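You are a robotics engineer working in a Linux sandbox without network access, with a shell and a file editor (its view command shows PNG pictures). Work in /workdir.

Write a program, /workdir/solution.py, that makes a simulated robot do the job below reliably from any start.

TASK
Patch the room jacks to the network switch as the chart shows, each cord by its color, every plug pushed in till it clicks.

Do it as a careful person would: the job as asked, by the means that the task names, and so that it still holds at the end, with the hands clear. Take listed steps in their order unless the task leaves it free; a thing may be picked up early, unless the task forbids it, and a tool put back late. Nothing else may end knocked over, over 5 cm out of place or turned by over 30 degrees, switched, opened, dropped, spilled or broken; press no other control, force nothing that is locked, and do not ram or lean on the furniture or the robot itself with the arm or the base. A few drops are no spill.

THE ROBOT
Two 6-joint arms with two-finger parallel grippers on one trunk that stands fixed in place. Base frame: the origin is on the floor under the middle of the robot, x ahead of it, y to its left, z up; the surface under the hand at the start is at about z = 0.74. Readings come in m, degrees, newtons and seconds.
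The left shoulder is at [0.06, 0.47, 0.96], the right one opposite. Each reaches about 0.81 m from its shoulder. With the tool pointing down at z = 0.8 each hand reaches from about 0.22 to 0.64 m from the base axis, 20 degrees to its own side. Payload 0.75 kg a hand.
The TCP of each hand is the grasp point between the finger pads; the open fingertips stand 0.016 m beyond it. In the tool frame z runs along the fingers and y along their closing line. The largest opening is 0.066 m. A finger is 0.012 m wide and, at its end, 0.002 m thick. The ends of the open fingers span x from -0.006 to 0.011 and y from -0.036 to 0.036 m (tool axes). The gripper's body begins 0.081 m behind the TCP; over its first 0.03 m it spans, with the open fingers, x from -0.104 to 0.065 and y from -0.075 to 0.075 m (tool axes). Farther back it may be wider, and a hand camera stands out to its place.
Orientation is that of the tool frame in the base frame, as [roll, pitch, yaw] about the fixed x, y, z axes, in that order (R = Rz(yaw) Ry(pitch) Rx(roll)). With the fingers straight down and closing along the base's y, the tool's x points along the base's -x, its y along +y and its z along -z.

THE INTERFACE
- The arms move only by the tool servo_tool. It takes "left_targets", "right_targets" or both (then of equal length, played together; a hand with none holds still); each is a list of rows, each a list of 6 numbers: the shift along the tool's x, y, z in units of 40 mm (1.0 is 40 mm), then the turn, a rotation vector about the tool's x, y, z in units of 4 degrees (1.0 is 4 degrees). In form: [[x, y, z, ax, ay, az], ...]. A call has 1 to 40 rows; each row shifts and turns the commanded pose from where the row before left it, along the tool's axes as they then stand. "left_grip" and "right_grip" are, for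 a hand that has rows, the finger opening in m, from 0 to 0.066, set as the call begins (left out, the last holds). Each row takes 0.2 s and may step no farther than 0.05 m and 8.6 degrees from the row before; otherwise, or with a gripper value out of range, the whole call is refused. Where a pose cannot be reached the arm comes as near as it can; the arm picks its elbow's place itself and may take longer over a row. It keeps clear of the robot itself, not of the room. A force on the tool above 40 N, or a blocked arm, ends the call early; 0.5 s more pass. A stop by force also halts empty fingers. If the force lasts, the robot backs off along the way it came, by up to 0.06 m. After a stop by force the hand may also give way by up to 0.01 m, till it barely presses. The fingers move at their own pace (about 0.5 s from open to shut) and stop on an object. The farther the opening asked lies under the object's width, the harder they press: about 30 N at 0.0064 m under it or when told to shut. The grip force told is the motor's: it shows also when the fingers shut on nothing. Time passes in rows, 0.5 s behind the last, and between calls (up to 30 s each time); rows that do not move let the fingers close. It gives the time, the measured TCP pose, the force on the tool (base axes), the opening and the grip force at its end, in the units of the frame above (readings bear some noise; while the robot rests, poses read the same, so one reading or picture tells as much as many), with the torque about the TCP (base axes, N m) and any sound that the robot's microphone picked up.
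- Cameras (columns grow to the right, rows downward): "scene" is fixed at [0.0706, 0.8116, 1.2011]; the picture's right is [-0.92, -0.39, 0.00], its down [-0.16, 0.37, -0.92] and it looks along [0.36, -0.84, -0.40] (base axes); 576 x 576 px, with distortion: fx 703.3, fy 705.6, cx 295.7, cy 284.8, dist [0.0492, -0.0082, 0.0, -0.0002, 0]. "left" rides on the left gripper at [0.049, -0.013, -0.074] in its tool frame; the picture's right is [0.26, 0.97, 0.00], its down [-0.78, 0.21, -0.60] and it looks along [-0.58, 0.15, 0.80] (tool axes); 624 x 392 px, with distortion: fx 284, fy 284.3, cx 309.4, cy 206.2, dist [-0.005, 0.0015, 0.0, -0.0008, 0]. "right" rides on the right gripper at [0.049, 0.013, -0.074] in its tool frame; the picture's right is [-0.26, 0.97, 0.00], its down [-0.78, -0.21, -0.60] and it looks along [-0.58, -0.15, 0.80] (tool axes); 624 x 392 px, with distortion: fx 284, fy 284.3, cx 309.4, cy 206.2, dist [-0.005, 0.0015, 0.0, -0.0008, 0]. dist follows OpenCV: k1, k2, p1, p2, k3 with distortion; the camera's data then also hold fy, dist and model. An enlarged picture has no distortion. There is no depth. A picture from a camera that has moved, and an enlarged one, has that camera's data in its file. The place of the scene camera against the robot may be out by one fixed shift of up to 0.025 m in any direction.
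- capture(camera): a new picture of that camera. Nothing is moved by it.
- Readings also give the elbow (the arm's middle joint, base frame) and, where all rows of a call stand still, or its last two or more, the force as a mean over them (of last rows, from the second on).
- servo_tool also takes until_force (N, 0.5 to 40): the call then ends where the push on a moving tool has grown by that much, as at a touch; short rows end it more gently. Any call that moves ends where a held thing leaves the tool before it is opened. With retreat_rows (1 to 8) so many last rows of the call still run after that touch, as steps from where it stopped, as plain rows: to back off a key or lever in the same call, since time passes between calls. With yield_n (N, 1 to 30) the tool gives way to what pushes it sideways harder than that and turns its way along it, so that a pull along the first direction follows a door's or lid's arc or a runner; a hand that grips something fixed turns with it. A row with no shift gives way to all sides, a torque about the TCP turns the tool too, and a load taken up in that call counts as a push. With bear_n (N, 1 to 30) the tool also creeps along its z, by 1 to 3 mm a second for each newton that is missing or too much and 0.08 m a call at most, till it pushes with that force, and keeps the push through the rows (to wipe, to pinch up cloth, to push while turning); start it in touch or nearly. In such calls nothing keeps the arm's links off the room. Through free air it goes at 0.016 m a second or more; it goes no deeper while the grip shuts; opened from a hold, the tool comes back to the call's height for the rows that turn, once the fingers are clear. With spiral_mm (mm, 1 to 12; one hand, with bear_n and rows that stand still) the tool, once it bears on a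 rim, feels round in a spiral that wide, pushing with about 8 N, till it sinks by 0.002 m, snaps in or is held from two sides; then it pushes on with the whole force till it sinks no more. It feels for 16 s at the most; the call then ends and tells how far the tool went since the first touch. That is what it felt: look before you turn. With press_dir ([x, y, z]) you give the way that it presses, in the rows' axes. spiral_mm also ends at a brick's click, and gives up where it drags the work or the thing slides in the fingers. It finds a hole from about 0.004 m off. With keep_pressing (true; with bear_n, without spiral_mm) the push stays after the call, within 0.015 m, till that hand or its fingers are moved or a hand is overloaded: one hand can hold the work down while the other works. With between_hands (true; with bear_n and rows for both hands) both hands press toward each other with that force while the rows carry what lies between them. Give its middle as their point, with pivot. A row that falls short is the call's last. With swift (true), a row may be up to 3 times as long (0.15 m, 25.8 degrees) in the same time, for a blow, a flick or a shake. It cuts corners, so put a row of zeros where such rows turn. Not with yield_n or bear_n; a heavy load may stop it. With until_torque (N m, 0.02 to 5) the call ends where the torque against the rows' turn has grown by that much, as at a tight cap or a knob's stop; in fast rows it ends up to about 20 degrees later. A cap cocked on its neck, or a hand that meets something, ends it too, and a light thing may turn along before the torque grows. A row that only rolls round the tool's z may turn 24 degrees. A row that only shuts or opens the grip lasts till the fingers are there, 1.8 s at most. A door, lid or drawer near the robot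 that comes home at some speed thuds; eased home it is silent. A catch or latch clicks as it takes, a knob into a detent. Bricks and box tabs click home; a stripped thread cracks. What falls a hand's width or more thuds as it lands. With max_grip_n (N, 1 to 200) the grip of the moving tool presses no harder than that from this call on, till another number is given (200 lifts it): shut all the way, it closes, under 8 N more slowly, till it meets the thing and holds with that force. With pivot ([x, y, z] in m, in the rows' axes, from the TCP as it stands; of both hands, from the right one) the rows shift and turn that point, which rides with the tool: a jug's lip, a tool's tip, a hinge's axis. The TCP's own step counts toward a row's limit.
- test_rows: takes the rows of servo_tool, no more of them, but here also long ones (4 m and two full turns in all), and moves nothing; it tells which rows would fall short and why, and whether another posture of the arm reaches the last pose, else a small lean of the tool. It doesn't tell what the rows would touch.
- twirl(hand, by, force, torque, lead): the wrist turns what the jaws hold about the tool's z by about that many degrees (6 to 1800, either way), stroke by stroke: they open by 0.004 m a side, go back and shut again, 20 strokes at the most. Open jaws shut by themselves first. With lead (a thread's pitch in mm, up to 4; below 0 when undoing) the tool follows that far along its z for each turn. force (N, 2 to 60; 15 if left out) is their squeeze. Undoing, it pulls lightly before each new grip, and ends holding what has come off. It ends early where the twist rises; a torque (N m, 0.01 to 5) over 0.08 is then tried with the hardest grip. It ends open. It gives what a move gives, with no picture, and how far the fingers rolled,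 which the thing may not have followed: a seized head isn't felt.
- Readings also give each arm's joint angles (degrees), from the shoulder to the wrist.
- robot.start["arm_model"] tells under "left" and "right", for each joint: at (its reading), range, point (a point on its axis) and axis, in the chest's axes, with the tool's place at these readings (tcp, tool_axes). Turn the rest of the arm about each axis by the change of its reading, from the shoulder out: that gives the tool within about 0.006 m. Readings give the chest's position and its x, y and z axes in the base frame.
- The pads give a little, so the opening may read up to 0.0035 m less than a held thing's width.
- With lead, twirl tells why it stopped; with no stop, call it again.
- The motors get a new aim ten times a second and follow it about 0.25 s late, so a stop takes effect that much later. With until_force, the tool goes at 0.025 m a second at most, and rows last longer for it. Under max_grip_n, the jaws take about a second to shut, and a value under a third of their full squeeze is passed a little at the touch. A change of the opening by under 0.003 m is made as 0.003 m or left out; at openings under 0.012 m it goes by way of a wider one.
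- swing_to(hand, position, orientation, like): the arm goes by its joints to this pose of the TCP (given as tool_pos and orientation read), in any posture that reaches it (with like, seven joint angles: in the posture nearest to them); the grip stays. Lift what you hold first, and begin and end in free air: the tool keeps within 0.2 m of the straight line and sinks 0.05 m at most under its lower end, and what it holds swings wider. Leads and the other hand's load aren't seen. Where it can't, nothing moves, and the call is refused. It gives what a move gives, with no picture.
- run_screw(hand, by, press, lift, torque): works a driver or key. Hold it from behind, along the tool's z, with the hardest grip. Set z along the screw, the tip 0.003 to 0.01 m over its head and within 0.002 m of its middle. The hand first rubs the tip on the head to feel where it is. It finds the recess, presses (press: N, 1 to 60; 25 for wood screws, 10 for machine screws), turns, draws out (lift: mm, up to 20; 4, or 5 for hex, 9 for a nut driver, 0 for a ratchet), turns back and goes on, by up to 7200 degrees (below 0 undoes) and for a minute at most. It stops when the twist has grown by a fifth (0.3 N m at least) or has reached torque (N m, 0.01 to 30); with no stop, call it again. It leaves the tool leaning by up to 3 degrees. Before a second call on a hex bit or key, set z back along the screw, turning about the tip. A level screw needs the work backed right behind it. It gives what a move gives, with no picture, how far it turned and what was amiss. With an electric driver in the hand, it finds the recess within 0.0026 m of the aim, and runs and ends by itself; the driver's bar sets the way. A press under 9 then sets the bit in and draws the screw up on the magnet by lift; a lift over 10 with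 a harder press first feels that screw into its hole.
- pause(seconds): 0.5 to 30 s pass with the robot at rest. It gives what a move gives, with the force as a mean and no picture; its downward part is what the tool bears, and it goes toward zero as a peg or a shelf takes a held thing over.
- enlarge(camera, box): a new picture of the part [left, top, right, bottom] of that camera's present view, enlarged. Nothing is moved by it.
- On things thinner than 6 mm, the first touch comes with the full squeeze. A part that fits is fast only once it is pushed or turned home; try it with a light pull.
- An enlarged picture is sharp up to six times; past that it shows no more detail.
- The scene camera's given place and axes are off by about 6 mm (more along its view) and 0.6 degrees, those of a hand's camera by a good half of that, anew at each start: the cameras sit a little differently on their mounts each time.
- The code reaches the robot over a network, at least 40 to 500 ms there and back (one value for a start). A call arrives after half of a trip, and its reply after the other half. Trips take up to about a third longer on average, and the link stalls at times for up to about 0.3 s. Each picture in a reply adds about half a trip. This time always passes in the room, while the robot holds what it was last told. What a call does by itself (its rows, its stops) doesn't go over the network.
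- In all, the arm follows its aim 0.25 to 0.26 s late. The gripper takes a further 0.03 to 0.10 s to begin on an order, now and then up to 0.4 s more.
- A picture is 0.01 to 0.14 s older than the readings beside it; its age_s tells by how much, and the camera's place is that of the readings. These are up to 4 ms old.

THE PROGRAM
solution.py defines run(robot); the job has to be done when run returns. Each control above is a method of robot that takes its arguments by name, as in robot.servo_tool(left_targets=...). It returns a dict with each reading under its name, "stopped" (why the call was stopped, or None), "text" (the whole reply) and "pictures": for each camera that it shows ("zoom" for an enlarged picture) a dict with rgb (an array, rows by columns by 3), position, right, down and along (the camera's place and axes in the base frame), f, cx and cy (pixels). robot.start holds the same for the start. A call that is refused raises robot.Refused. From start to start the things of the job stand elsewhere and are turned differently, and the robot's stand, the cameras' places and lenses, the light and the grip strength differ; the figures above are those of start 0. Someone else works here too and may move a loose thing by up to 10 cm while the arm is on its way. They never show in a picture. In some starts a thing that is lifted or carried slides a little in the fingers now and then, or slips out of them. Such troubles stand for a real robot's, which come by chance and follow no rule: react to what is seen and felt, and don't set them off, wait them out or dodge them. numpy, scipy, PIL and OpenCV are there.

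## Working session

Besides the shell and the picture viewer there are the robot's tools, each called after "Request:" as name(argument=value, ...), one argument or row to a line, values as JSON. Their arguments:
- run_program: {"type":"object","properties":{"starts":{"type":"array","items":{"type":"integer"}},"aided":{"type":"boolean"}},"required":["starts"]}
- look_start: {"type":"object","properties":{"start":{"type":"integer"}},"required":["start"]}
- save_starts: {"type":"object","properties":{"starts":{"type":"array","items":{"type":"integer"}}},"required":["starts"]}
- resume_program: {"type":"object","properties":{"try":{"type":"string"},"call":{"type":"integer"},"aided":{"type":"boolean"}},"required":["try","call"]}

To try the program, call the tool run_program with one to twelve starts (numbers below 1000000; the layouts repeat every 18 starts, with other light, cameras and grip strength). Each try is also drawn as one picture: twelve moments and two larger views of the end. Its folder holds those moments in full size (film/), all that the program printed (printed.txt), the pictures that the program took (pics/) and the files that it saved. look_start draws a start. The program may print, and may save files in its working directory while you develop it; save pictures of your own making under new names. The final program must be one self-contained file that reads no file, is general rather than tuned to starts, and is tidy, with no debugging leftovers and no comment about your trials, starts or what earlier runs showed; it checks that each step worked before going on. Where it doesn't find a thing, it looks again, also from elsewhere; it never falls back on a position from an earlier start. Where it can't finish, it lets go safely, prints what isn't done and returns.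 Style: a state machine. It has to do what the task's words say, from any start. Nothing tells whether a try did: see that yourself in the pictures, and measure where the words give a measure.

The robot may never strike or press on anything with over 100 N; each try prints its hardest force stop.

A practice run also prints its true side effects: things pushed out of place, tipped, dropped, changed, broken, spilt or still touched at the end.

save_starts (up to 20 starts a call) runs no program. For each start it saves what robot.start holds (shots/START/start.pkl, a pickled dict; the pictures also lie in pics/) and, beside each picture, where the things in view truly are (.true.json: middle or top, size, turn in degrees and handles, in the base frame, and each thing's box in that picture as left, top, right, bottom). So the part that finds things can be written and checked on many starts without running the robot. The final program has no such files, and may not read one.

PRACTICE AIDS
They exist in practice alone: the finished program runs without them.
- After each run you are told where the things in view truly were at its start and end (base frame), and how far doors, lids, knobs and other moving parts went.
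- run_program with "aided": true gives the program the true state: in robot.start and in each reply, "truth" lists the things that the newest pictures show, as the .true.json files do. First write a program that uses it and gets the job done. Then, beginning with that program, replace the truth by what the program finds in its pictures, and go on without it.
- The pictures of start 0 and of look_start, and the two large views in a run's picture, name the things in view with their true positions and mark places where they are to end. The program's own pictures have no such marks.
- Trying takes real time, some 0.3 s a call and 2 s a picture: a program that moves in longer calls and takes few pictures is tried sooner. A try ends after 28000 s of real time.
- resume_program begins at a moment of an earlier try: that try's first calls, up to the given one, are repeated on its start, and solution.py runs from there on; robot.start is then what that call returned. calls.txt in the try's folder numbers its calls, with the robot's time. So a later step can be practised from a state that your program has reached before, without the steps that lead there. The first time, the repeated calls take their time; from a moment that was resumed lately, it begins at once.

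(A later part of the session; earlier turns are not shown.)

```bash
cd /workdir; cat src/40_plan.py
```

```text
# ---------------------------------------------------------------- planning

# Sections of a finger (z, front x, back x, thickness) and the rest of the hand, in tool axes.
FINGER_SECTIONS = np.array([[-80, -20, 20, 42], [-45, -20, 20, 40], [-26, -16, 21, 33], [-18, -12, 18, 24],
                            [-7, -8, 15, 14], [16, 0, 10, 2.5]]) * MM
HAND_BODY = np.vstack([grid([-45, -10, 25], np.linspace(-80, 80, 5), [-81, -111]), grid([-104], [-25, 25], [-90, -111]),
                       grid([35, 65], [-35, 0, 35], [-62, -95]), grid([-25, 25], [-25, 25], [-140, -170, -200])]) * MM
TRUNK = (np.array([[-0.3, -0.7, 0], [0.168, 0.7, 0.842]]),
         np.array([[-0.3, 0.36, 0], [0.16, 0.7, 1.0]]), np.array([[-0.3, -0.7, 0], [0.16, -0.36, 1.0]]))
NEAREST_X, TABLE_DEPTH = 0.245, 0.25
SAFE_Z = 0.88
HOVER = 60 * MM
CARRY_Z = JACK_Z + 27 * MM
STANDOFF = 35 * MM
LEAST_MARGIN = 2.0
EASY_REACH = 0.52

# What the closed fingers may read with the boot, the cone or the cord between them.
ON_BOOT, ON_CONE, ON_CORD = (11.3 * MM, 14.6 * MM), (3.5 * MM, 14.6 * MM), (1 * MM, 6.5 * MM)

# A plug's pose leaves out its roll. One that isn't sure has only been inferred from the run of its cord.
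Plug = namedtuple("Plug", "colour pose roll sure", defaults=(0.0, True))
# tool and spot (what the fingers aim at) are poses in the plug's frame; held is the plug's pose in the tool frame.
Grasp = namedtuple("Grasp", "tool held opening widths rolls cost spot", defaults=(np.eye(4),))
# A plan with a resting place lays the plug down there; one without takes it into the jack.
Plan = namedtuple("Plan", "arm plug jack grasp resting cost")
# The fingers come down so far back and aside of the spot, and draw it back by the retreat before they lift it.
# With a parting height they come down shut, and open only at that height to part the cords that hang over the spot.
Way = namedtuple("Way", "back aside parting retreat")


def finger_skin():
    heights = np.concatenate([np.arange(16, -30, -4), np.arange(-34, -81, -9)]) * MM
    front, back, thickness = (np.interp(heights, FINGER_SECTIONS[:, 0], column) for column in FINGER_SECTIONS.T[1:])
    return np.vstack([np.column_stack([front + share * (back - front), thickness, heights]) for share in np.linspace(0, 1, 4)])


FINGER_SKIN = finger_skin()


def hand_points(opening):
    return np.vstack([finger_points(FINGER_SKIN, side, opening) for side in (1, -1)] + [HAND_BODY])


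def fingertips_at(tool, place):
    """The tool pose, shifted so that the middle between the fingers' ends is at the place."""
    return shifted(tool, place - apply(tool, BETWEEN_TIPS))


def touching(tool, opening):
    """The tool pose (frame of a lying plug), raised or lowered till the hand touches the table."""
    return shifted(tool, (0, 0, BOOT[0, 2] - apply(tool, hand_points(opening))[:, 2].min()))


def boot_grasp(pitch, roll=0, turn=0, opening=22 * MM):
    """A firm hold on the boot's flat sides. A hand that leans aside by the roll turns the plug with it as it shuts."""
    level = touching(fingertips_at(leaning((0, 0, 0), turn, pitch), (-10 * MM, 0, 0)), opening)
    cost = abs(pitch - 24) / 8 + (roll / 14.5) ** 2 + turn / 60 + (22 - opening / MM) / 2
    return Grasp(touching(frame(roll=roll) @ level, opening), inverse(level), opening, ON_BOOT, (roll - 32, roll + 32), cost)


def cone_pinch(roll, turn, undone=0):
    """A hold on the round cone, which stays as it lies however the hand leans aside.
    A plug that lies on its side or its back is laid down with so much of its roll undone."""
    tool = frame(roll=roll) @ leaning((0, 0, 0), turn)
    tool = fingertips_at(tool, np.array([-31.5 * MM, 0, 0]) + 5 * MM * tool[:3, 2])
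    rolls = sorted(np.sign(undone) * np.array([45, 180])) if undone else (-60, 60)
    held = inverse(touching(tool, 7.5 * MM)) @ frame(roll=undone)
    return Grasp(touching(tool, 16 * MM), held, 16 * MM, ON_CONE, rolls, 4 + abs(roll) / 10 + turn / 180)


def cord_pinch(roll, pitch, turn):
    """A hold on a cord that lies on the table, in the frame of the spot that is pinched."""
    tool = fingertips_at(frame(roll=roll) @ leaning((0, 0, 0), turn, pitch), (0, 0, 0))
    cost = 7 + (roll / 14) ** 2 + abs(pitch) / 20 + turn / 180
    return Grasp(touching(tool, 15 * MM), inverse(touching(tool, 4 * MM)), 15 * MM, ON_CORD, (-180, 180), cost)


PITCHES = (18, 25, 32, 38)
PLAIN_GRASPS = [boot_grasp(pitch) for pitch in PITCHES]
INSERTING_GRASPS = PLAIN_GRASPS + [boot_grasp(pitch, roll, 0, 20 * MM) for pitch in PITCHES
                                   for roll in (0, 8, -8, 16, -16, 22, -22, 28, -28, 36, -36)]
MOVING_GRASPS = ([boot_grasp(pitch, 0, turn) for pitch in (0, 18, 32) for turn in (0, 180)]
                 + [boot_grasp(pitch, roll, turn, 20 * MM) for pitch in (0, 18, 34) for roll in (13, -13, 26, -26) for turn in (0, 180)]
                 + [cone_pinch(roll, turn) for roll in (0, 15, -15, 24, -24, 32, -32, 40, -40) for turn in (0, 180)]
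                 + [cone_pinch(roll, turn, roll + 38 * np.sign(roll)) for roll in (25, -25, 40, -40) for turn in (0, 180)])
CORD_PINCHES = [cord_pinch(*angles) for angles in itertools.product((0, 16, -16), (0, 25, -20), (0, 180))]


def backed_off(tool, length):
    return tool @ frame((0, 0, -length))


def jack_pose(panel, jack):
    return panel @ frame((0, JACK_Y[jack], 0))


def plug_in(jack, depth, across=(0, 0)):
    """The pose of a plug whose tip is this deep in a jack of the given pose."""
    return jack @ frame((depth - NOSE[1, 0], *across))


def carrying_way(tool, held, end):
    """Tool poses that lift a held plug, carry it over what lies about and lower it at the end pose."""
    raised = [shifted(plug, (0, 0, CARRY_Z - plug[2, 3])) for plug in (levelled(tool @ held), end)]
    return [plug @ inverse(held) for plug in (*raised, end)]


def peephole(arm, tool):
    """A pose high up from which the camera looks down the way that the fingers take to the tool pose."""
    upright = leaning((0, 0, 0), facing(tool), 10)
    for share in (1.0, 0.6, 0.3, 0.0):
        turn = to_vector(inverse(upright) @ tool @ frame(pitch=20)) * [0, 0, 0, share, share, share]
        pose = upright @ from_vector(turn)
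        eye, sight = apply(pose, arm.mount[:3, 3]), apply(pose @ frame(pitch=-20), (0, 0, 1))
        pose[:3, 3] = apply(tool, BETWEEN_TIPS) + sight * (SAFE_Z + eye[2] - TABLE_Z) / sight[2] - eye
        if arm.margin([pose]) > 4:
            break
    return pose


def displaced(spot, back, aside=0.0):
    """A pose, moved back and aside over the table."""
    return shifted(spot, levelled(spot)[:3, :3] @ (-back, aside, min(back, 2.5 * MM)))


def lying(plug):
    """The pose of a plug, laid flat on the table."""
    level = levelled(plug)
    return shifted(level, (0, 0, LYING_Z - level[2, 3]))


def lies_flat(plug):
    return abs(pitch_of(plug)) < 1 and plug[2, 3] < LYING_Z + 1 * MM


def loose_plug(colour, seen):
    """A plug as it was seen. One that seems to lie nearly flat is taken to do so, and none reaches into the table."""
    rise, pitch = levelled(seen)[2, 3] - LYING_Z, pitch_of(seen)
    if abs(pitch) < 7 and rise < 9 * MM:
        return Plug(colour, lying(seen), roll_of(seen))
    rise = max(rise, (25 * abs(np.sin(pitch * DEG)) - 2.5) * MM)
    return Plug(colour, shifted(turned(lying(seen), pitch=pitch), (0, 0, rise)), roll_of(seen))


def cheapest(plans):
    return min((plan for plan in plans if plan), key=lambda plan: plan.cost, default=None)


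class Table:
    """What lies before the panel, and the moves that this leaves room for."""

    def __init__(self, arms, calibration):
        self.arms, self.calibration = arms, calibration
        self.plugs, self.filled, self.tried, self.top = [], {}, [], None

    @property
    def panel(self):
        return self.calibration.panel

    def others(self, plug):
        return [other for other in self.plugs if other is not plug]

    def at_jack(self, jack, depth):
        return plug_in(jack_pose(self.panel, jack), depth)

    def seated(self, colour):
        """The poses of the plugs of this colour that are in their jacks."""
        return [self.at_jack(jack, SEATED_DEPTH) for jack, each in self.filled.items() if each == colour]

    def unseen(self, colour):
        return 2 - len(self.seated(colour)) - sum(plug.colour == colour for plug in self.plugs)

    def inferred(self, colour):
        """The plugs of this colour that haven't been seen, as far as their cord leads to them."""
        known, found = self.seated(colour) + [plug.pose for plug in self.plugs if plug.colour == colour] or [None], []
        for _ in range(self.unseen(colour)):
            known.append(self.top.far_end(colour, known[-1]))
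            if known[-1] is None:
                break
            found.append(Plug(colour, known[-1], sure=False))
        return found

    # ---- costs

    def room(self, pose, grasp, filled):
        """How far the hand, and the plug that it draws out from the pose, stay from fixed things."""
        parts = [(hand_points(grasp.opening), (0, 12, 30, 60))]
        if grasp.widths != ON_CORD:
            parts.append((apply(grasp.held, grid(np.arange(-36, 13, 8), [-6, 6], [-6, 6]) * MM), (30, 45, 60)))
        points = [apply(backed_off(pose @ grasp.tool, length * MM), part) for part, lengths in parts for length in lengths]
        return self.clearance(np.vstack(points), filled)

    def clearance(self, points, filled):
        local = apply(inverse(self.panel), points)
        boxes = [box_of(ROOM_JACKS), box_of(SWITCH_JACKS), PLATE]
        boxes += [PLUG_BODY + [SEATED_DEPTH - NOSE[1, 0], JACK_Y[jack], 0] for jack in filled]
        return min(min(distance_to_box(local, box).min() for box in boxes),
                   min(distance_to_box(points, box).min() for box in TRUNK))

    def hindrance(self, plug, grasp, others, filled):
        """A cost for how awkward it is to take the plug so; None where it can't be done."""
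        pose, (low, high) = plug.pose, grasp.rolls
        room = self.room(pose, grasp, filled) if low <= plug.roll <= high and (plug.sure or grasp.widths == ON_CORD) else -1
        if room < (-2 * MM if grasp.widths == ON_CONE else 1.5 * MM):
            return None
        tool = pose @ grasp.tool
        if apply(tool, HAND_BODY)[:, 2].min() < TABLE_Z + 8 * MM:
            return None
        fingers = apply(tool, hand_points(grasp.opening))
        tips = apply(tool, grid([0, 5, 10], [-1, 1], [16]) * [MM, grasp.opening / 2 + 1.2 * MM, MM])
        cost = grasp.cost + 2 * ((2 * plug.roll - low - high) / (high - low)) ** 2 + max(0, 6 - room / MM) + 2 * self.top.clutter(tips)
        for other in others:
            if distance(other.pose, tool) < 0.1:
                gaps = [min(distance_to_box(points, part).min() for part in (NOSE, BOOT, CONE))
                        for points in (apply(inverse(other.pose), fingers), apply(inverse(other.pose), tips) * [1, 1, 0])]
                cost += 0.6 * max(0, 1 - gaps[0] / MM) + 12 * ramp(gaps[1], 1.5 * MM, -1 * MM)
        return cost

    @staticmethod
    def strain(arm, tool, held, end):
        """A cost for how near its joints' ends the arm comes in a carry; None where it can't be done."""
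        drawn = backed_off(tool, HOVER)
        way = [tool, drawn] + carrying_way(drawn, held, end)
        way.append(backed_off(way[-1], HOVER))
        if arm.margin(way) < LEAST_MARGIN:
            return None
        track = arm.track(arm.joints_for(tool), way[1:], 60 * MM)
        turn = wrap(np.diff([facing(arm.forward(joints)) for joints in track])).sum()
        margin = joint_margin(track)
        if margin < LEAST_MARGIN or abs(turn) > 185:
            return None
        return max(0, 10 - margin) / 3 + 30 * max(0, np.linalg.norm(arm.wrist(tool)) - EASY_REACH)

    def tries(self, plug):
        """The plans that have been tried with a plug that lay there."""
        return [plan for plan in self.tried if plan.plug.colour == plug.colour and distance(plan.plug.pose, plug.pose) < 20 * MM]

    def doubt(self, arm, plug, grasp):
        """A cost for how much a grasp is like those that have been tried."""
        def alike(other):
            return np.linalg.norm(to_vector(inverse(other.tool) @ grasp.tool) / spread(15, 12)) < 1

        return sum((2 + 4 * alike(plan.grasp)) * (plan.arm is arm) + 4 * (plan.grasp.widths == grasp.widths) for plan in self.tries(plug))

    # ---- plans

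    def pushers(self, jack, grasps):
        """The arms and grasps with which a plug can be pushed into the jack, as (cost, arm, grasp).
        A stretched arm pushes badly."""
        found = []
        for arm, grasp in itertools.product(self.arms, grasps):
            tool = self.at_jack(jack, SEATED_DEPTH + 5 * MM) @ inverse(grasp.held)
            reserve, reach = arm.margin([tool]), np.linalg.norm(arm.wrist(tool))
            if reserve > LEAST_MARGIN:
                tries = sum(plan.jack == jack and plan.arm is arm and np.allclose(plan.grasp.held, grasp.held) for plan in self.tried)
                found.append((max(0, 10 - reserve) / 2 + 90 * max(0, reach - EASY_REACH) + tries, arm, grasp))
        return found

    def insertion(self, plug, others, jack, pushers):
        """The best plan to take a plug straight into its jack, or None."""
        options, best = [], None
        for cost, arm, grasp in pushers:
            tight = self.hindrance(plug, grasp, others, self.filled) if arm.margin([plug.pose @ grasp.tool]) > LEAST_MARGIN else None
            if tight is not None:
                options.append(Plan(arm, plug, jack, grasp, None, cost + tight + self.doubt(arm, plug, grasp)))
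        for plan in sorted(options, key=lambda plan: plan.cost):
            if best and plan.cost >= best.cost:
                break
            strain = self.strain(plan.arm, plug.pose @ plan.grasp.tool, plan.grasp.held, self.at_jack(jack, -STANDOFF))
            if strain is not None:
                best = cheapest([best, plan._replace(cost=plan.cost + strain)])
        return best

    def resting_places(self, plug, jack):
        """Places on the table for a plug, as (cost, pose), the nearer and clearer ones first.
        The cord will push it back toward the panel a little, and a loose cord must not trail over the table's edge."""
        places = apply(self.panel, grid(np.arange(0.045 - TABLE_DEPTH, -0.069, 0.015), np.arange(-0.26, 0.261, 0.02), [LYING_Z - JACK_Z]))
        places = places[places[:, 0] > NEAREST_X]
        anchors = [pose[:3, 3] for pose in self.seated(plug.colour)]
        footprint = np.vstack([grid(np.arange(-42, 19, 4), np.arange(-9, 10, 3), [0]), grid([-16, -12, -8, -4], [-15, -12, 12, 15], [0])]) * MM
        before, options = heading(plug.pose), []
        for yaw in before - np.copysign(1, before) * np.arange(-50 * (abs(before) < 60), abs(before) + 55, 25):
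            clutter = self.top.clutter(places[:, None] + apply(frame(yaw=yaw), footprint))
            trail = -apply(inverse(self.panel), places + apply(frame(yaw=yaw), (-0.12, 0, 0)))[:, 0]
            costs = (40 * clutter + 12 * np.linalg.norm(places - plug.pose[:3, 3], axis=1) + (abs(yaw - before) / 50) ** 2
                     + 10 * np.linalg.norm(places - self.at_jack(jack, -0.1)[:3, 3], axis=1)
                     + 80 * np.maximum(0, apply(inverse(self.panel), places)[:, 0] + 0.115)
                     + (20 if anchors else 60) * np.maximum(0, trail + 0.06 - TABLE_DEPTH))
            options += [(cost, frame(place, yaw=yaw)) for cost, place in zip(costs, places)]
        return sorted(options, key=lambda option: option[0])

    def can_lay(self, arm, plug, grasp, resting):
        """Whether the arm reaches the resting place, over the table and without pulling at the cord's other plug."""
        spot = resting @ inverse(grasp.held)
        return (all(distance(spot, anchor) < CORD_SPAN - 0.6 * distance(spot, resting) for anchor in self.seated(plug.colour))
                and apply(inverse(self.panel), spot[:3, 3])[0] > 20 * MM - TABLE_DEPTH
                and arm.margin([spot]) > 5)

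    def relay(self, plug, jack, holds):
        """The best plan to lay a plug where it can then be taken into its jack, or None.
        The holds are (cost, arm, grasp), the best first."""
        pushers, best, weighed = self.pushers(jack, PLAIN_GRASPS), None, 0
        for cost, resting in self.resting_places(plug, jack) * bool(holds and pushers):
            if weighed == 60 or (best and cost + holds[0][0] + min(each[0] for each in pushers) + 1.5 > best.cost):
                break
            if not any(arm.margin([resting @ grasp.tool]) > 8 for _, arm, grasp in pushers):
                continue
            able = ((extra, arm, grasp) for extra, arm, grasp in holds if self.can_lay(arm, plug, grasp, resting)
                    and self.room(resting, grasp._replace(tool=inverse(grasp.held), opening=36 * MM), self.filled) > 4 * MM)
            for extra, arm, grasp in itertools.islice(able, 3):
                strain = self.strain(arm, plug.pose @ grasp.tool, grasp.held, resting)
                if strain is not None:
                    onward = self.insertion(Plug(plug.colour, resting), self.others(plug), jack, pushers)
                    best = cheapest([best, onward and Plan(arm, plug, jack, grasp, resting, cost + extra + strain + onward.cost)])
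                    weighed += bool(onward)
                    break
        return best

    def tail_pinches(self, plug):
        """Grasps of the cord behind a plug, where no other cord lies near."""
        surroundings, grasps = grid(np.arange(-12, 13, 3), np.arange(-12, 13, 3), [0]) * MM, []
        for pose, along in self.top.tail(plug.colour, plug.pose, self.seated(plug.colour)):
            spot = inverse(plug.pose) @ pose
            cost = along / (25 * MM) + (along / (70 * MM)) ** 2 + 30 * self.top.clutter(apply(pose, surroundings), plug.colour)
            grasps += [pinch._replace(tool=spot @ pinch.tool, held=pinch.held @ inverse(pose) @ lying(plug.pose), cost=pinch.cost + cost, spot=spot)
                       for pinch in CORD_PINCHES]
        return grasps

    def holds(self, plug):
        """The best ways to take hold of a plug only to move it."""
        holds = []
        for grasp in MOVING_GRASPS + self.tail_pinches(plug):
            tight, tool = self.hindrance(plug, grasp, self.others(plug), self.filled), plug.pose @ grasp.tool
            for arm in self.arms * (tight is not None):
                margin = arm.margin([tool, backed_off(tool, HOVER)])
                if margin > LEAST_MARGIN:
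                    holds.append((tight + max(0, 10 - margin) / 3 + self.doubt(arm, plug, grasp), arm, grasp))
        return sorted(holds, key=lambda hold: hold[0])[:14]

    def way_in(self, plan, view, spot):
        """The Way to the spot that is to be gripped, from a peephole view of it; None if cords are in the way everywhere.
        Cords that lie across the spot are passed from behind, and plugged ones that hang along it are parted."""
        arm, grasp, tool = plan.arm, plan.grasp, inverse(plan.grasp.spot) @ plan.grasp.tool
        cords, foreign = view.cords(COLOURS), view.cords(set(COLOURS) - {plan.plug.colour})
        along, heights = np.linspace(-2, 12, 8) * MM, np.array([16, 4]) * MM
        parting = (BOOT[1, 2] + 1.5 * MM - apply(tool, BETWEEN_TIPS)[2]) / -tool[2, 2]
        ends = grid(along, np.outer([-1, 1], grasp.opening / 2 + np.array([0, 2.5]) * MM).ravel(), heights)
        gap = grid(along, np.linspace(-0.5, 0.5, 9) * grasp.opening, heights)
        shut = grid(along, np.linspace(-4, 4, 5) * MM, TIP_FRONT[2] - parting - np.arange(0, 37, 12) * MM)

        def share(image, pose, points):
            return sample(image, view.project(apply(inverse(arm.pose) @ pose, points))).mean()

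        def free_to(back, aside):
            pose = displaced(spot, back, aside)
            return (self.room(pose, grasp._replace(tool=tool), self.filled) > 3 * MM
                    and arm.margin([pose @ tool, backed_off(pose @ tool, HOVER)]) > LEAST_MARGIN)

        def in_the_way(way):
            landed = displaced(spot, way.back, way.aside) @ tool
            if way.parting:
                return 2 * share(foreign, landed, shut) + 0.3 * share(foreign, landed, shut * [1, 2, 1])
            return share(cords, landed, ends) + 3 * share(foreign, landed, gap)

        tries, ways = len(self.tries(plan.plug)), []
        farthest = 0 if grasp.widths == ON_CORD else 60 * MM + apply(tool, BETWEEN_TIPS)[0]
        may_part = tries > 2 or any(colour != plan.plug.colour for colour in self.filled.values())
        for aside in np.arange(-28, 29, 4) * MM if may_part else [0]:
            backs = [0] * (not aside) + list(itertools.takewhile(lambda back: free_to(back, aside), np.arange(0 if aside else 6, 43, 6) * MM))
            ways += [Way(back, aside, height, backs[-1]) for back in backs if back <= farthest
                     for height in [0] * (not aside) + [parting] * may_part]
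        way = min(ways, key=lambda way: in_the_way(way) + 2.5 * way.back + 0.04 * (way.back > 0) + 4 * abs(way.aside) + 0.1 * (way.parting > 0))
        covered = share(foreign, spot, grid(np.arange(-24, 15, 2), [-4, 4], [6]) * MM) > 0.04
        note("  way in", (np.array(way) / MM).round(), round(float(in_the_way(way)), 2), "plain", round(float(min(in_the_way(w) for w in ways if not w.parting)), 2), covered)  #D
        snap("way", view, [(apply(inverse(arm.pose) @ displaced(spot, way.back, way.aside) @ tool, shut if way.parting else ends), (255, 255, 255))])  #D
        if in_the_way(way) > 0.12 + 0.1 * max(0, tries - 4):
            return None
        return way if covered or way.back or way.parting or grasp.widths == ON_CORD else way._replace(retreat=0)

    def shadow(self, plug, jack):
        """How much harder the other plugs are to take once this jack is filled."""
        def cost(other, filled):
            costs = [self.hindrance(other, grasp, self.others(other), filled) for grasp in INSERTING_GRASPS[::3] + MOVING_GRASPS
                     if max(arm.margin([other.pose @ grasp.tool]) for arm in self.arms) > LEAST_MARGIN]
            return min([each for each in costs if each is not None], default=60)

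        beneath = [other for other in self.others(plug) if distance(other.pose, self.at_jack(jack, 0)) < 0.14]
        return sum(cost(other, [*self.filled, jack]) - cost(other, self.filled) for other in beneath)

    def delay(self, plug, jack, jacks):
        """How well this step can wait. Plugs near the panel go before plugged cords hang over them. A cord's first plug
        is the one that turns away from the second as it turns to the panel, and it takes the jack that lies away from it."""
        before_panel = -apply(inverse(self.panel), plug.pose[:3, 3])[0]
        delay = 60 * before_panel + self.shadow(plug, jack)
        if self.tried and self.tried[-1].plug.colour == plug.colour and self.tried[-1].jack == jack and not self.tries(plug):
            delay -= 15
        if len(jacks) == 1:
            return delay - 8 * (before_panel < 0.14)
        turn = heading(inverse(self.panel) @ plug.pose)
        side = next((apply(inverse(plug.pose), other.pose[:3, 3])[1] for other in self.others(plug) if other.colour == plug.colour), turn)
        return delay + 14 * (side * turn < 0) + 6 * (jack != (max(jacks) if side > 0 else min(jacks)))

    def next_plan(self, chart):
        """The step to take next, or None if no plug can be reached."""
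        steps, best = [], None
        for plug in self.plugs:
            jacks = [jack for jack in chart[plug.colour] if jack not in self.filled]
            steps += [(self.delay(plug, jack, jacks), plug, jack) for jack in jacks]
        for delay, plug, jack in sorted(steps, key=lambda step: step[0]):
            if best and delay >= best.cost:
                break
            plan = self.insertion(plug, self.others(plug), jack, self.pushers(jack, INSERTING_GRASPS))
            if not plan or plan.cost > 12:
                relay = self.relay(plug, jack, self.holds(plug))
                plan = cheapest([plan, relay and relay._replace(cost=relay.cost + 3)])
            best = cheapest([best, plan and plan._replace(cost=delay + max(0, plan.cost - 8) / 3)])
            note("   option", plug.colour, rpy(inverse(self.panel) @ plug.pose)[[0, 1, 5]], jack, round(delay, 1), plan and (round(plan.cost, 1), plan.resting is not None))  #D
        return best
```

```bash
cd /workdir; sed -n 1,330p src/50_job.py
```

```text
# ---------------------------------------------------------------- the job

CHART_LOOKOUTS = ((0, -6), (0, 4), (0, -16), (0, 14), (0, -26), (0.12, -15), (0.12, -30))
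JACK_LOOKOUTS = ((6, 5), (6, 13), (13, 8), (-2, 8))
SEARCH_RADII = np.array([2.0, 2.0, 2.6, 1.5, 3.0]) * MM
PUSHING_FORCES = (8, 12, 16, 20, 24, 28)
PULLING_FORCES = (8, 14, 20, 26)
# Tool places (x, z in the panel's frame) and pitches that pan the camera over the table from one point.
SURVEY_LOOKOUTS = ((-0.151, 0.217, 20), (-0.167, 0.2, 5), (-0.186, 0.189, -10))
MOST_PLANS, MOST_SETBACKS = 150, 80


class Job:
    """The state machine. Each state does one step, checks it and returns the next state."""

    def __init__(self, robot):
        self.robot = robot
        self.arms = [Arm(robot, name) for name in ("left", "right")]
        self.calibration = self.table = self.chart = self.plan = self.way = None
        self.labels = {}
        # The spot that is being gripped (base frame), the plug in the fingers (tool frame) and its jack (base frame).
        self.seen = self.held = self.jack = None
        self.entries = self.plans = self.setbacks = 0
        self.snagged = False

    def run(self):
        state = self.find_panel
        while state:
            note("STATE", state.__name__)  #D
            try:
                state = state()
            except (Setback, self.robot.Refused) as setback:
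                note("SETBACK", state.__name__, setback)  #D
                self.setbacks += 1
                self.snagged = isinstance(setback, Snag)
                state = self.recover if self.setbacks < MOST_SETBACKS + 4 else None
        self.report()

    def report(self):
        if not self.chart:
            print("Not done: the panel was not found or its chart could not be read.")
            return
        missing = [f"{colour} in jack {jack + 1} from the left"
                   for colour, jacks in self.chart.items() for jack in jacks if jack not in self.table.filled]
        print("Not done: " + ", ".join(missing) if missing else "All plugs are in.")

    @property
    def panel(self):
        return self.calibration.panel

    @property
    def empty_jacks(self):
        return [jack for jack in ALL_JACKS if jack not in self.table.filled]

    @property
    def nearest_first(self):
        return sorted(self.arms, key=lambda arm: arm is not self.arm)

    # ---- moving

    @staticmethod
    def go(arm, goal, grip=None):
        """Takes the hand to the goal, above everything that stands on the table."""
        ends = [shifted(pose, (0, 0, max(0, SAFE_Z - pose[2, 3]))) for pose in (arm.pose, goal)]
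        if distance(arm.pose, ends[0]) > 12 * MM:
            arm.travel(ends[0])
        arm.travel(ends[1], goal, grip=grip)

    def park(self, arm):
        goal = leaning((0.30, 0.45 * arm.side, 1.02))
        if distance(arm.pose, goal) > 30 * MM:
            self.go(arm, goal)

    def bring(self, arm, goal):
        """Only one hand is before the panel at a time."""
        for other in self.arms:
            if other is not arm:
                self.park(other)
        self.arm = arm
        self.go(arm, goal, WIDE_OPEN)

    def lookout(self, arm, place, yaw=0, pitch=0):
        """A tool pose given in the panel's frame, drawn toward the arm's side till it is in easy reach."""
        poses = [self.panel @ leaning(np.add(place, (0, arm.side * aside, 0)), yaw, pitch) for aside in np.arange(0, 0.3, 0.02)]
        return next((pose for pose in poses if arm.margin([pose]) > 8 and np.linalg.norm(arm.wrist(pose)) < 0.555), poses[-1])

    @property
    def spot(self):
        """The pose of the spot that is being gripped, without its roll."""
        return self.seen @ frame(roll=-roll_of(self.seen))

    def tool_at_spot(self, above=0, back=0, aside=0):
        """The tool pose of the grasp, or one so far above it along the fingers, and back and aside over the table."""
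        grasp = self.plan.grasp
        return backed_off(displaced(self.spot, back, aside) @ inverse(grasp.spot) @ grasp.tool, above)

    def tool_at_jack(self, depth, across=(0, 0), pitch=-2.0, yaw=0.0):
        """The tool pose that has the plug's tip this deep in the jack, tilted about the part that is inside.
        A plug that dips its nose jams, so it is held a little nose up."""
        inside = frame((max(depth, 0) / 2, 0, 0))
        return plug_in(self.jack @ inside @ frame(pitch=pitch, yaw=yaw) @ inverse(inside), depth, across) @ inverse(self.held)

    def depth_read(self):
        return apply(inverse(self.jack) @ self.arm.pose @ self.held, (NOSE[1, 0], 0, 0))[0]

    def check_hold(self):
        if not self.plan.grasp.widths[0] < self.arm.opening < self.plan.grasp.widths[1]:
            raise Setback("the fingers don't hold the plug")

    def wiggle(self, force):
        """Pushes the plug in with the force, or pulls it out, while rocking it so that it doesn't jam."""
        depth, phases = min(self.depth_read() + np.sign(force) * MM, SEATED_DEPTH), np.arange(1, 17) / 16 * 2 * np.pi
        sideways = 4 * ramp(phases, 2 * np.pi, 1.6 * np.pi)
        self.arm.press([self.tool_at_jack(depth, pitch=3.5 * (np.sin(phase) - 1), yaw=2 * np.sin(2 * phase)) for phase in phases],
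                       [self.jack[:3, :3] @ (force, side * np.cos(3 * phase), side * np.sin(3 * phase)) for side, phase in zip(sideways, phases)])
        show_tip(self, f"{force} N")  #D

    def back_out(self):
        """Draws the plug out of its jack. Tells whether it came out."""
        arm = self.arm
        arm.relax()
        for force in PULLING_FORCES:
            if self.depth_read() > 3 * MM:
                self.wiggle(-force)
        arm.relax()
        if self.depth_read() > 6 * MM:
            return False
        arm.travel(shifted(arm.pose, -max(0, self.depth_read() + 15 * MM) * self.jack[:3, 0]), step=5 * MM, free=False)
        return True

    def put_down(self, held, resting):
        """Lays the plug on the table and lets it go."""
        arm = self.arm
        arm.travel(*carrying_way(arm.pose, held, shifted(resting, (0, 0, 3 * MM))), step=15 * MM, free=False)
        self.let_go()

    def let_go(self):
        """Opens the fingers and, only once they are open, draws them back."""
        arm = self.arm
        opening = max(22 * MM, min(arm.opening + 6 * MM, 28 * MM))
        for _ in range(3):
            arm.grip(opening)
            if arm.opening > opening - 4 * MM:
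                break
        self.held = None
        arm.travel(backed_off(arm.pose, 50 * MM), step=12 * MM)

    # ---- looking

    def sight_panel(self, view, wide=14 * MM):
        """Finds the panel near where it is expected, and calibrates the arm by it. Gives its pose (tool frame) or None."""
        arm = self.arm
        pose = inverse(arm.pose) @ self.panel
        steps = np.arange(-wide, wide + 0.1 * MM, 0.75 * MM)
        pose = best_shift(view, jack_edges(view, self.empty_jacks, 2 * MM), pose, grid([-8 * MM, 0, 8 * MM], steps, steps))
        pose, share, count = fit_pose([view], lambda view, _: panel_outline(view, self.empty_jacks), pose, spread(15, 3), (2, 1.2, 0.6, 0.3))
        note("  panel", arm.name, round(share, 2), count)  #D
        if share < 0.6 or count < 35:
            snap("nopanel", view, [(apply(pose, np.vstack([e.points for e in panel_outline(view, self.empty_jacks)])), (0, 0, 255))])  #D
            return None
        self.learn_panel(view, pose, count)
        return pose

    def learn_panel(self, view, pose, count):
        """The face's few edges tell its pitch poorly, and its other angles only where several jacks show."""
        turn = 0.7 if count > 150 else 2.0
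        self.calibration.learn_panel(self.arm, pose, middle_in_sight(view, pose), spread(1.5, (turn, 6, turn)))

    def still_lying(self, view, plug):
        """Whether the view shows the plug where it lay before."""
        pose = inverse(self.arm.pose) @ plug.pose @ frame(roll=plug.roll)
        return shift_onto_plug(view, plug.colour, pose, 4 * MM)[1] > 0.75

    def loose_plugs(self, view, colour, known):
        """The plugs of a colour that the view shows lying on the table, beside those that are known."""
        arm, tool, found = self.arm, self.arm.pose, []
        seated = [view.project(apply(inverse(tool) @ self.table.at_jack(jack, SEATED_DEPTH), BOOT.mean(0))) for jack in self.table.filled]
        for place in boot_places(view, tool, colour, apply(self.panel, (-0.15, 0, 0))[:2], (0.15, 0.42)):
            pixel = view.project(apply(inverse(tool), place))
            if (any(np.linalg.norm(pixel - other) < 12 for other in seated)
                    or any(np.linalg.norm(place - apply(plug.pose, BOOT.mean(0))) < 12 * MM for plug in known + found)):
                continue
            flat = inverse(tool) @ frame(place - BOOT.mean(0))
            depth = 10 * MM / max(0.3, unit(apply(tool, view.mount[:3, 3]) - place)[2])
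            rating, pose = match_plug(view, colour, flat, grid([0], [0], range(0, 360, 10)), 6 * MM, (-depth, 0, depth))[0]
            if rating < 0.45:
                continue
            close = arm.look_closely(apply(pose, corners([[-0.045, -0.02, -0.01], [0.025, 0.02, 0.01]]))).of_colour(colour)
            pose, share, rating = find_plug(close, tool, colour, pose, 4 * MM)
            note("  plug", colour, rpy(inverse(self.panel) @ tool @ pose), round(share, 2), round(rating, 2))  #D
            snap("plug", close, [(plugpts(close, pose), (0, 255, 255))])  #D
            plug = loose_plug(colour, tool @ pose)
            if (rating > 0.45 and share > 0.5 and rating + share > 1.2
                    and all(distance(plug.pose, other) > 12 * MM for other in [each.pose for each in known + found] + self.table.seated(colour))):
                found.append(plug)
                if not self.plans and lies_flat(plug.pose):
                    self.calibration.learn_height(arm, pose)
                    tool = arm.pose
            if len(found) == self.table.unseen(colour):
                break
        return found

    def spot_plugs(self, view, earlier):
        """Adds the plugs that the view shows to those on the table. Those that lie as they did earlier need no closer look."""
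        table = self.table
        for colour in self.chart:
            own = view.of_colour(colour)
            for plug in earlier:
                known = [other for other in table.plugs if other.colour == colour]
                if (plug.colour == colour and table.unseen(colour) and self.still_lying(own, plug)
                        and all(distance(plug.pose, other.pose) > 12 * MM for other in known)):
                    table.plugs.append(plug)
            if table.unseen(colour):
                table.plugs += self.loose_plugs(own, colour, [plug for plug in table.plugs if plug.colour == colour])

    def sight_plug(self, wide, afresh=False):
        """Measures the plug that is to be taken, if it lies within this distance of where it was last seen.
        Afresh, it may also be tilted otherwise. Tells whether it was seen."""
        arm, colour = self.arm, self.plan.plug.colour
        expected = inverse(arm.pose) @ self.seen
        view = arm.look_closely(apply(expected, corners(PLUG_BODY + np.array([[-1], [1]]) * (wide + 2 * MM)))).of_colour(colour)
        pose, share, rating = (find_plug(view, arm.pose, colour, expected, wide) if afresh
                               else refit_plug(view, colour, shift_onto_plug(view, colour, expected, wide)[0]))
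        note("  sight plug", rpy(inverse(expected) @ pose), round(share, 2), round(rating, 2), contact_contrast(view, pose))  #D
        snap("sight", view, [(plugpts(view, pose), (0, 255, 255))])  #D
        if rating < 0.45 or share < 0.45 or rating + share < 1.1 or distance(pose, expected) > (4 if afresh else 2) * wide + 2 * MM:
            return False
        self.seen = arm.pose @ pose
        return True

    def sight_cord(self, wide):
        """Measures the spot of the cord that is to be pinched, as sight_plug does a plug."""
        arm, colour = self.arm, self.plan.plug.colour
        expected = inverse(arm.pose) @ self.seen
        view = arm.look_closely(apply(expected, grid([-1, 1], [-1, 1], [-0.2]) * (wide + 14 * MM))).of_colour(colour)
        pose, rating = match_cord(view, colour, expected, wide)
        note("  sight cord", rpy(inverse(expected) @ pose), round(rating, 2))  #D
        snap("cord", view, [(apply(pose, grid(np.arange(-11, 12, 2), [-2.3, 2.3], [-4]) * MM), (0, 255, 255))])  #D
        if rating > 0.4:
            self.seen = arm.pose @ pose
        return rating > 0.4

    def sight_spot(self, wide):
        return self.sight_cord(wide) if self.plan.grasp.widths == ON_CORD else self.sight_plug(wide)

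    def view_held(self):
        """A close view of the plug in the fingers. Checks that no other cord is caught between them over it."""
        self.check_hold()
        held, half = self.held @ self.plan.grasp.spot, self.arm.opening / 2
        view = self.arm.look_closely(apply(held, np.array([[-41, -6, -7], [-41, 6, -7], [18, -10, 8], [18, 10, 8]]) * MM))
        rows = apply(inverse(held), BETWEEN_TIPS)[0] + np.arange(-10, 7, 4) * MM
        top = view.project(apply(held, grid(rows, np.linspace(-0.8, 0.8, 11) * half, [half + 1.5 * MM])))
        covered = sample(view.cords(set(COLOURS) - {self.plan.plug.colour}), top).reshape(5, -1).mean(1)
        note("  covered", covered.round(2))  #D
        if covered.min() > 0.25:
            snap("caught", view)  #D
            raise Snag("another cord is caught in the fingers")
        return view

    def sight_held(self):
        """Measures how the plug sits between the fingers, and checks that it can be pushed in so."""
        arm, view = self.arm, self.view_held()
        pose, share = fit_held_plug(view, self.held)
        note("  held", rpy(inverse(self.plan.grasp.held) @ pose), round(share, 2), contact_contrast(view, pose))  #D
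        snap("held", view, [(plugpts(view, pose), (0, 255, 255))])  #D
        gripped = apply(inverse(pose), BETWEEN_TIPS)
        if share < 0.5 or not -20 * MM < gripped[0] < -4 * MM or not -12 * MM < gripped[2] < 3 * MM:
            raise Setback("the plug sits badly in the fingers")
        if share > 0.7 and right_way_round(view, pose) is not pose:
            raise Setback("the plug is upside down")
        tool = self.table.at_jack(self.plan.jack, SEATED_DEPTH) @ inverse(pose)
        if arm.margin([tool]) < 0.5 or self.table.clearance(apply(tool, hand_points(arm.opening)), self.table.filled) < 0.5 * MM:
            raise Setback("the hand has no room at the jack")
        self.held = pose

    def sight_jack(self, wide, deviations):
        """Measures where the jack is, if it lies within this distance of where it is expected. Tells whether it was seen."""
        arm, pose = self.arm, inverse(self.arm.pose) @ self.jack
        view = arm.look_closely(apply(pose, grid([0], [-1, 1], [-0.6, 1.1]) * (wide + 14 * MM)))
        view.hide(apply(self.held, corners(part)) for part in (NOSE, BOOT))
        seen, rating = match_jack(view, pose, wide)
        seen, share, count = fit_pose([view], jack_outline(self.plan.jack, self.empty_jacks), seen, deviations, (1.0, 0.6, 0.3, 0.3))
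        note("  jack", rpy(inverse(pose) @ seen), round(rating, 2), round(share, 2), count)  #D
        snap("jack", view, [(apply(seen, np.vstack([e.points for e in jack_outline(self.plan.jack, self.empty_jacks)(view, seen)])), (0, 0, 255))])  #D
        if rating < 0.4 or share < 0.55 or count < 15:
            return False
        seen = arm.pose @ seen
        self.jack = frame(seen[:3, 3], roll=np.arcsin(seen[2, 1]) / DEG, yaw=heading(seen))
        return True

    # ---- states

    def find_panel(self):
        for x, z, pitch in ((0.32, 0.92, 40), (0.28, 0.96, 30), (0.38, 0.90, 40)):
            for arm, y in itertools.product(self.arms, (0.15, 0.02, 0.32)):
                self.bring(arm, leaning((x, y * arm.side, z), 0, pitch))
                view = arm.look()
                seen = search_panel(view, arm.pose)
                if seen is not None:
                    self.calibration = Calibration(self.arms, arm.pose @ seen)
                    self.table = Table(self.arms, self.calibration)
                    self.learn_panel(view, seen, 0)
                    return self.calibrate
        return self.withdraw

    def calibrate(self):
        """Each arm looks at the panel from several sides, to learn the errors of its readings."""
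        for arm in self.nearest_first:
            self.bring(arm, self.lookout(arm, (-0.14, 0, 0.13), 0, 40))
            view = arm.look()
            seen = search_panel(view, arm.pose)
            if seen is not None:
                self.learn_panel(view, seen, 0)
            for place, yaw, pitch in (((-0.09, 0.05, 0.07), 0, 20), ((-0.12, 0.15, 0.08), -35, 10),
                                      ((-0.11, 0, 0.08), 30, 15), ((-0.19, 0.05, 0.12), 0, 15)):
                arm.travel(self.lookout(arm, np.multiply(place, (1, arm.side, 1)), yaw * arm.side, pitch))
                self.sight_panel(arm.look())
        note("PANEL", rpy(self.panel))  #D
        return self.read_labels

    def read_labels(self):
        """Reads what is written over each jack."""
        self.labels = {}
        for arm, aside in itertools.product(self.nearest_first, (0, 0.08, -0.08)):
            self.bring(arm, self.lookout(arm, (-0.14, aside, 0.13), 0, 45))
            for row in (ROOM_JACKS, SWITCH_JACKS):
                unread = [jack for jack in ALL_JACKS if JACK_Y[jack] in row and jack not in self.labels]
```

```bash
cd /workdir; sed -n 330,602p src/50_job.py
```

```text
                unread = [jack for jack in ALL_JACKS if JACK_Y[jack] in row and jack not in self.labels]
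                if unread:
                    view = arm.look_closely(apply(inverse(arm.pose) @ self.panel, corners(box_of(row) * [0, 1, 1])))
                    panel = self.sight_panel(view)
                    snap("labels", view)  #D
                    for jack in unread * (panel is not None):
                        label = jack_label(view, panel, jack)
                        if label:
                            self.labels[jack] = label
            if len(self.labels) == len(JACK_Y):
                return self.read_chart
        raise Setback("the labels can't be read")

    def read_chart(self):
        """Reads from the chart which room jack and which port each colour joins.
        The fingers hide a part of it, so its cells are gathered over several looks."""
        rows = [{jack: label for jack, label in self.labels.items() if JACK_Y[jack] in row} for row in (ROOM_JACKS, SWITCH_JACKS)]
        between_fingers = np.vstack([finger_points(np.array([TIP_FRONT, FINGER_ROOT]), side, WIDE_OPEN) for side in (1, -1)])
        jacks = {}
        for arm, (aside, yaw) in itertools.product(self.nearest_first, CHART_LOOKOUTS):
            self.bring(arm, self.lookout(arm, (-0.16, aside * arm.side, 0.2), yaw * arm.side, 15))
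            view = arm.look_closely(between_fingers)
            snap("chart", view)  #D
            for (colour, end), word in chart_cells(view, inverse(arm.pose) @ self.panel).items():
                jack = same_word(word, rows[end])
                if jack is not None:
                    jacks[colour, end] = jack
            note("CHART", jacks)  #D
            if len(set(jacks.values())) == 2 * len(COLOURS):
                self.chart = {colour: (jacks[colour, 0], jacks[colour, 1]) for colour in COLOURS}
                return self.survey
        raise Setback("the chart can't be read")

    def survey(self):
        """Looks over the table till all loose plugs are found, or at least their cords lead to them."""
        table = self.table
        self.plan = self.jack = None
        if len(table.filled) == 2 * len(self.chart):
            return self.verify
        earlier, table.plugs, table.top = [plug for plug in table.plugs if plug.sure], [], TopView(self.panel)
        offset = (0, 0.05, -0.05)[self.setbacks % 3]
        for index, (aside, arm) in enumerate(itertools.product((offset, 0.2), self.nearest_first)):
            for x, z, pitch in SURVEY_LOOKOUTS:
                self.bring(arm, self.lookout(arm, (x, aside * arm.side, z), -10 * arm.side, pitch))
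                view = arm.look()
                self.sight_panel(view)
                snap("scan", view)  #D
                self.spot_plugs(view, earlier)
                table.top.add(view, arm.pose)
            inferred = [plug for colour in self.chart for plug in table.inferred(colour)] if index else []
            if len(inferred) == sum(map(table.unseen, self.chart)):
                break
        table.plugs += inferred
        show_table(self)  #D
        return self.choose

    def choose(self):
        self.plans += 1
        if self.plans > MOST_PLANS:
            return self.withdraw
        self.plan = self.table.next_plan(self.chart)
        if not self.plan:
            raise Setback("no plug that can be taken was seen")
        show_plan(self)  #D
        return self.peek

    def peek(self):
        """Looks down the way that the fingers will come, to see whether all lies as planned and what lies across it."""
        plan, table = self.plan, self.table
        arm, planned, grasp = plan.arm, plan.plug, plan.grasp
        self.bring(arm, peephole(arm, planned.pose @ grasp.tool))
        pinching = grasp.widths == ON_CORD
        self.seen = planned.pose @ (grasp.spot if pinching else frame(roll=planned.roll))
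        if not (self.sight_cord(8 * MM) if pinching else self.sight_plug(12 * MM, afresh=True)):
            table.plugs = table.others(planned)
            raise Setback("the plug is not where it was")
        plug = loose_plug(planned.colour, self.seen)
        change = inverse(planned.pose) @ plug.pose
        if not pinching and (distance(plug.pose, planned.pose) > 14 * MM or abs(heading(change)) > 14 or abs(pitch_of(change)) > 10
                             or not grasp.rolls[0] - 5 < plug.roll < grasp.rolls[1] + 5):
            table.plugs, self.way = table.others(planned) + [plug], None
        else:
            around = apply(inverse(arm.pose) @ self.spot, corners(np.array([[-75, -30, -6], [20, 30, 15]]) * MM))
            self.way = table.way_in(plan, arm.look_closely(around), self.spot)
        if not self.way:
            table.tried.append(plan)
            return self.choose
        return self.approach

    def approach(self):
        """Closes in on the spot, looking again at each step. Shut fingers push hanging cords aside as they move over it and open."""
        arm, grasp, (back, aside, parting, _) = self.arm, self.plan.grasp, self.way
        self.go(arm, self.tool_at_spot(HOVER, back, aside), 0 if parting else grasp.opening)
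        seen = self.sight_spot(12 * MM)
        if parting:
            arm.travel(self.tool_at_spot(parting, back, aside), self.tool_at_spot(parting, back), step=8 * MM, free=False)
            arm.grip(grasp.opening)
        else:
            arm.travel(self.tool_at_spot(24 * MM, back), step=10 * MM)
        if not self.sight_spot(5 * MM if seen and not parting else 10 * MM) and not seen:
            raise Setback("the plug is not where it was")
        arm.travel(self.tool_at_spot(0 if back else 7 * MM, back), step=6 * MM, free=not back)
        self.sight_spot(3 * MM)
        return self.take

    def take(self):
        """Sets the fingertips on the table, if the spot lies on it, and grips."""
        arm, grasp, goal = self.arm, self.plan.grasp, self.tool_at_spot()
        arm.travel(goal, step=4 * MM, free=False)
        note("  landed", ((arm.pose - goal)[:3, 3] / MM).round(1), arm.force)  #D
        if lies_flat(self.plan.plug.pose @ grasp.spot) and arm.pose[2, 3] - goal[2, 3] < 7 * MM:
            depth, force = (3 * MM, 5) if grasp.widths == ON_CORD else (0, 2)
            arm.press([shifted(goal, (0, 0, -depth))], [np.array([0, 0, -force - 5 * abs(goal[2, 1])])])
        note("  pressed", ((arm.pose - goal)[:3, 3] / MM).round(1), arm.force)  #D
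        if arm.pose[2, 3] - goal[2, 3] > 6.5 * MM:
            raise Setback("the fingers came down on something")
        arm.grip(0)
        self.held = grasp.held
        note("  closed", arm.opening, ((arm.pose - goal)[:3, 3] / MM).round(1), arm.force)  #D
        self.check_hold()
        return self.lift

    def lift(self):
        """Draws what is held out from under the cords by the way that the fingers came, and lifts it."""
        arm, way = self.arm, self.way
        drawn = shifted(arm.pose, levelled(self.seen)[:3, :3] @ (-way.retreat, way.aside, way.retreat / 10))
        arm.travel(drawn, backed_off(drawn, HOVER), step=12 * MM)
        self.check_hold()
        return self.carry if self.plan.resting is None else self.lay_down

    def lay_down(self):
        self.view_held()
        self.put_down(self.held, self.plan.resting)
        self.table.plugs = self.table.others(self.plan.plug)
        self.table.tried.append(self.plan)
        return self.survey

    def carry(self):
        self.sight_held()
        self.jack, self.entries = jack_pose(self.panel, self.plan.jack), 0
        self.arm.travel(*carrying_way(self.arm.pose, self.held, self.jack_lookouts()[0]), step=20 * MM)
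        return self.find_jack

    def jack_lookouts(self):
        """Poses of the plug at which the camera sees past it to the jack."""
        return [plug_in(self.jack, -STANDOFF, (-aside * self.arm.side * MM, -below * MM)) for aside, below in JACK_LOOKOUTS]

    def find_jack(self):
        for index, place in enumerate(self.jack_lookouts()):
            if index or self.entries:
                self.arm.travel(place @ inverse(self.held), step=8 * MM)
            self.sight_held()
            if self.sight_jack(13 * MM, spread(5, (1, 2, 1))):
                return self.aim
        raise Setback("the jack is not in sight")

    def aim(self):
        """Brings the plug's tip straight before the jack and measures both once more."""
        self.arm.travel(self.tool_at_jack(-20 * MM), self.tool_at_jack(-11 * MM), step=6 * MM)
        self.sight_held()
        self.sight_jack(4 * MM, spread(1.5, (0.5, 1.5, 0.5)))
        return self.enter

    def enter(self):
        """Sets the nose on the jack and circles it there under a light push, so that it slips in."""
        arm, steps = self.arm, np.arange(30)
        arm.clicked = False
        arm.travel(self.tool_at_jack(-4 * MM), self.tool_at_jack(1 * MM), step=3 * MM, free=False)
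        show_tip(self, "in")  #D
        radii = np.minimum(1, steps / 20) * np.minimum(1, steps[::-1] / 3)
        circle = radii[:, None] * np.column_stack([np.cos(36 * DEG * steps), np.sin(36 * DEG * steps)])
        arm.press([self.tool_at_jack(1.5 * MM, SEARCH_RADII[self.entries] * point) for point in circle],
                  [self.jack[:3, :3] @ (4.5, *(2 * point)) for point in circle])
        show_tip(self, "circle")  #D
        return self.push

    def push(self):
        """Pushes harder and harder till the latch clicks, as long as the plug goes in as far as it should."""
        arm = self.arm
        for force in PUSHING_FORCES:
            self.wiggle(force)
            if arm.clicked:
                return self.release
            if self.depth_read() < min((force - 2) / 3, 8) * MM:
                break
        snap("blocked", arm.look_closely(apply(self.held, grid([-10, 20], [-12, 12], [-5, 12]) * MM)))  #D
        self.entries += 1
        if not self.back_out():
            return self.release
        if self.entries == len(SEARCH_RADII):
            raise Setback("the plug doesn't go in")
        return self.find_jack

    def release(self):
        self.table.filled[self.plan.jack] = self.plan.plug.colour
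        self.table.plugs = self.table.others(self.plan.plug)
        self.arm.relax()
        self.let_go()
        return self.survey

    def verify(self):
        """Looks closely at the plugged jacks. One that has lost its plug counts as empty again,
        and a plug that stands out is taken anew."""
        table, unsure = self.table, dict(self.table.filled)
        for arm, aside, row in itertools.product(self.nearest_first, (0, 0.05, -0.05), (ROOM_JACKS, SWITCH_JACKS)):
            jacks = {jack: colour for jack, colour in table.filled.items() if JACK_Y[jack] in row}
            if not unsure.keys() & jacks:
                continue
            self.bring(arm, self.lookout(arm, (-0.07, row.mean() + aside, 0.12), 0, 22))
            view = arm.look_closely(apply(inverse(arm.pose) @ self.panel, corners(box_of(row) * [0, 1, 0.8] - [[0.03, 0, 0], [0, 0, 0]])))
            panel = self.sight_panel(view)
            panel = inverse(arm.pose) @ self.panel if panel is None else panel
            for jack, shortfall in shortfalls(view, panel, jacks).items():
                if jack in unsure and shortfall > 3 * MM:
                    return self.reseat(jack, shortfall)
                unsure.pop(jack, None)
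            lost = [jack for jack in unsure.keys() & jacks if dark_jacks(view, panel)[jack] > 0]
            for jack in lost:
                del table.filled[jack]
            note("  unsure", unsure, "lost", lost)  #D
            if lost:
                return self.survey
        return self.withdraw

    def reseat(self, jack, shortfall):
        table = self.table
        plug = Plug(table.filled.pop(jack), table.at_jack(jack, SEATED_DEPTH - shortfall))
        self.plan = table.insertion(plug, [], jack, table.pushers(jack, PLAIN_GRASPS))
        self.plans += 1
        if not self.plan or self.plans > MOST_PLANS:
            raise Setback("a plug that stands out can't be taken")
        self.seen, self.way = plug.pose, Way(0, 0, 0, 30 * MM)
        self.bring(self.plan.arm, self.tool_at_spot(90 * MM))
        return self.approach

    def recover(self):
        """After a setback: leaves a plug that has clicked in, lays any other back, and starts afresh."""
        arm, plan = self.arm, self.plan
        if plan and not any(plan is each for each in self.table.tried):
            self.table.tried.append(plan)
        if self.held is not None and arm.opening > ON_CORD[0] and (arm.pose @ self.held)[2, 3] > TABLE_Z + 25 * MM:
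            return self.lay_back
        if arm.pose[2, 3] < SAFE_Z - 20 * MM:
            self.let_go()
        self.held = None
        if self.setbacks >= MOST_SETBACKS:
            return self.withdraw
        return self.survey if self.chart else self.read_labels if self.table else self.find_panel

    def lay_back(self):
        """Lays the plug where it is easier to take or, if it is caught, where it was taken; failing that, down where it is."""
        arm, plan, held = self.arm, self.plan, self.held
        if self.jack is not None:
            if arm.clicked and distance(arm.pose @ held, plug_in(self.jack, SEATED_DEPTH)) < 6 * MM or not self.back_out():
                return self.release
        relay = not self.snagged and self.table.relay(plan.plug, plan.jack, [(0, arm, plan.grasp)])
        origin = displaced(plan.plug.pose, self.way.retreat, self.way.aside)
        self.held = None
        try:
            self.put_down(*((plan.grasp.held, relay.resting) if relay else (inverse(plan.grasp.tool), origin)))
        except Snag:
            here = lying(arm.pose @ held)
            self.put_down(held, shifted(here, (min(0, self.panel[0, 3] - 80 * MM - here[0, 3]), 0, 0)))
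        return self.recover

    def withdraw(self):
        for arm in self.nearest_first:
            self.park(arm)
        return None


def run(robot):
    Job(robot).run()
```

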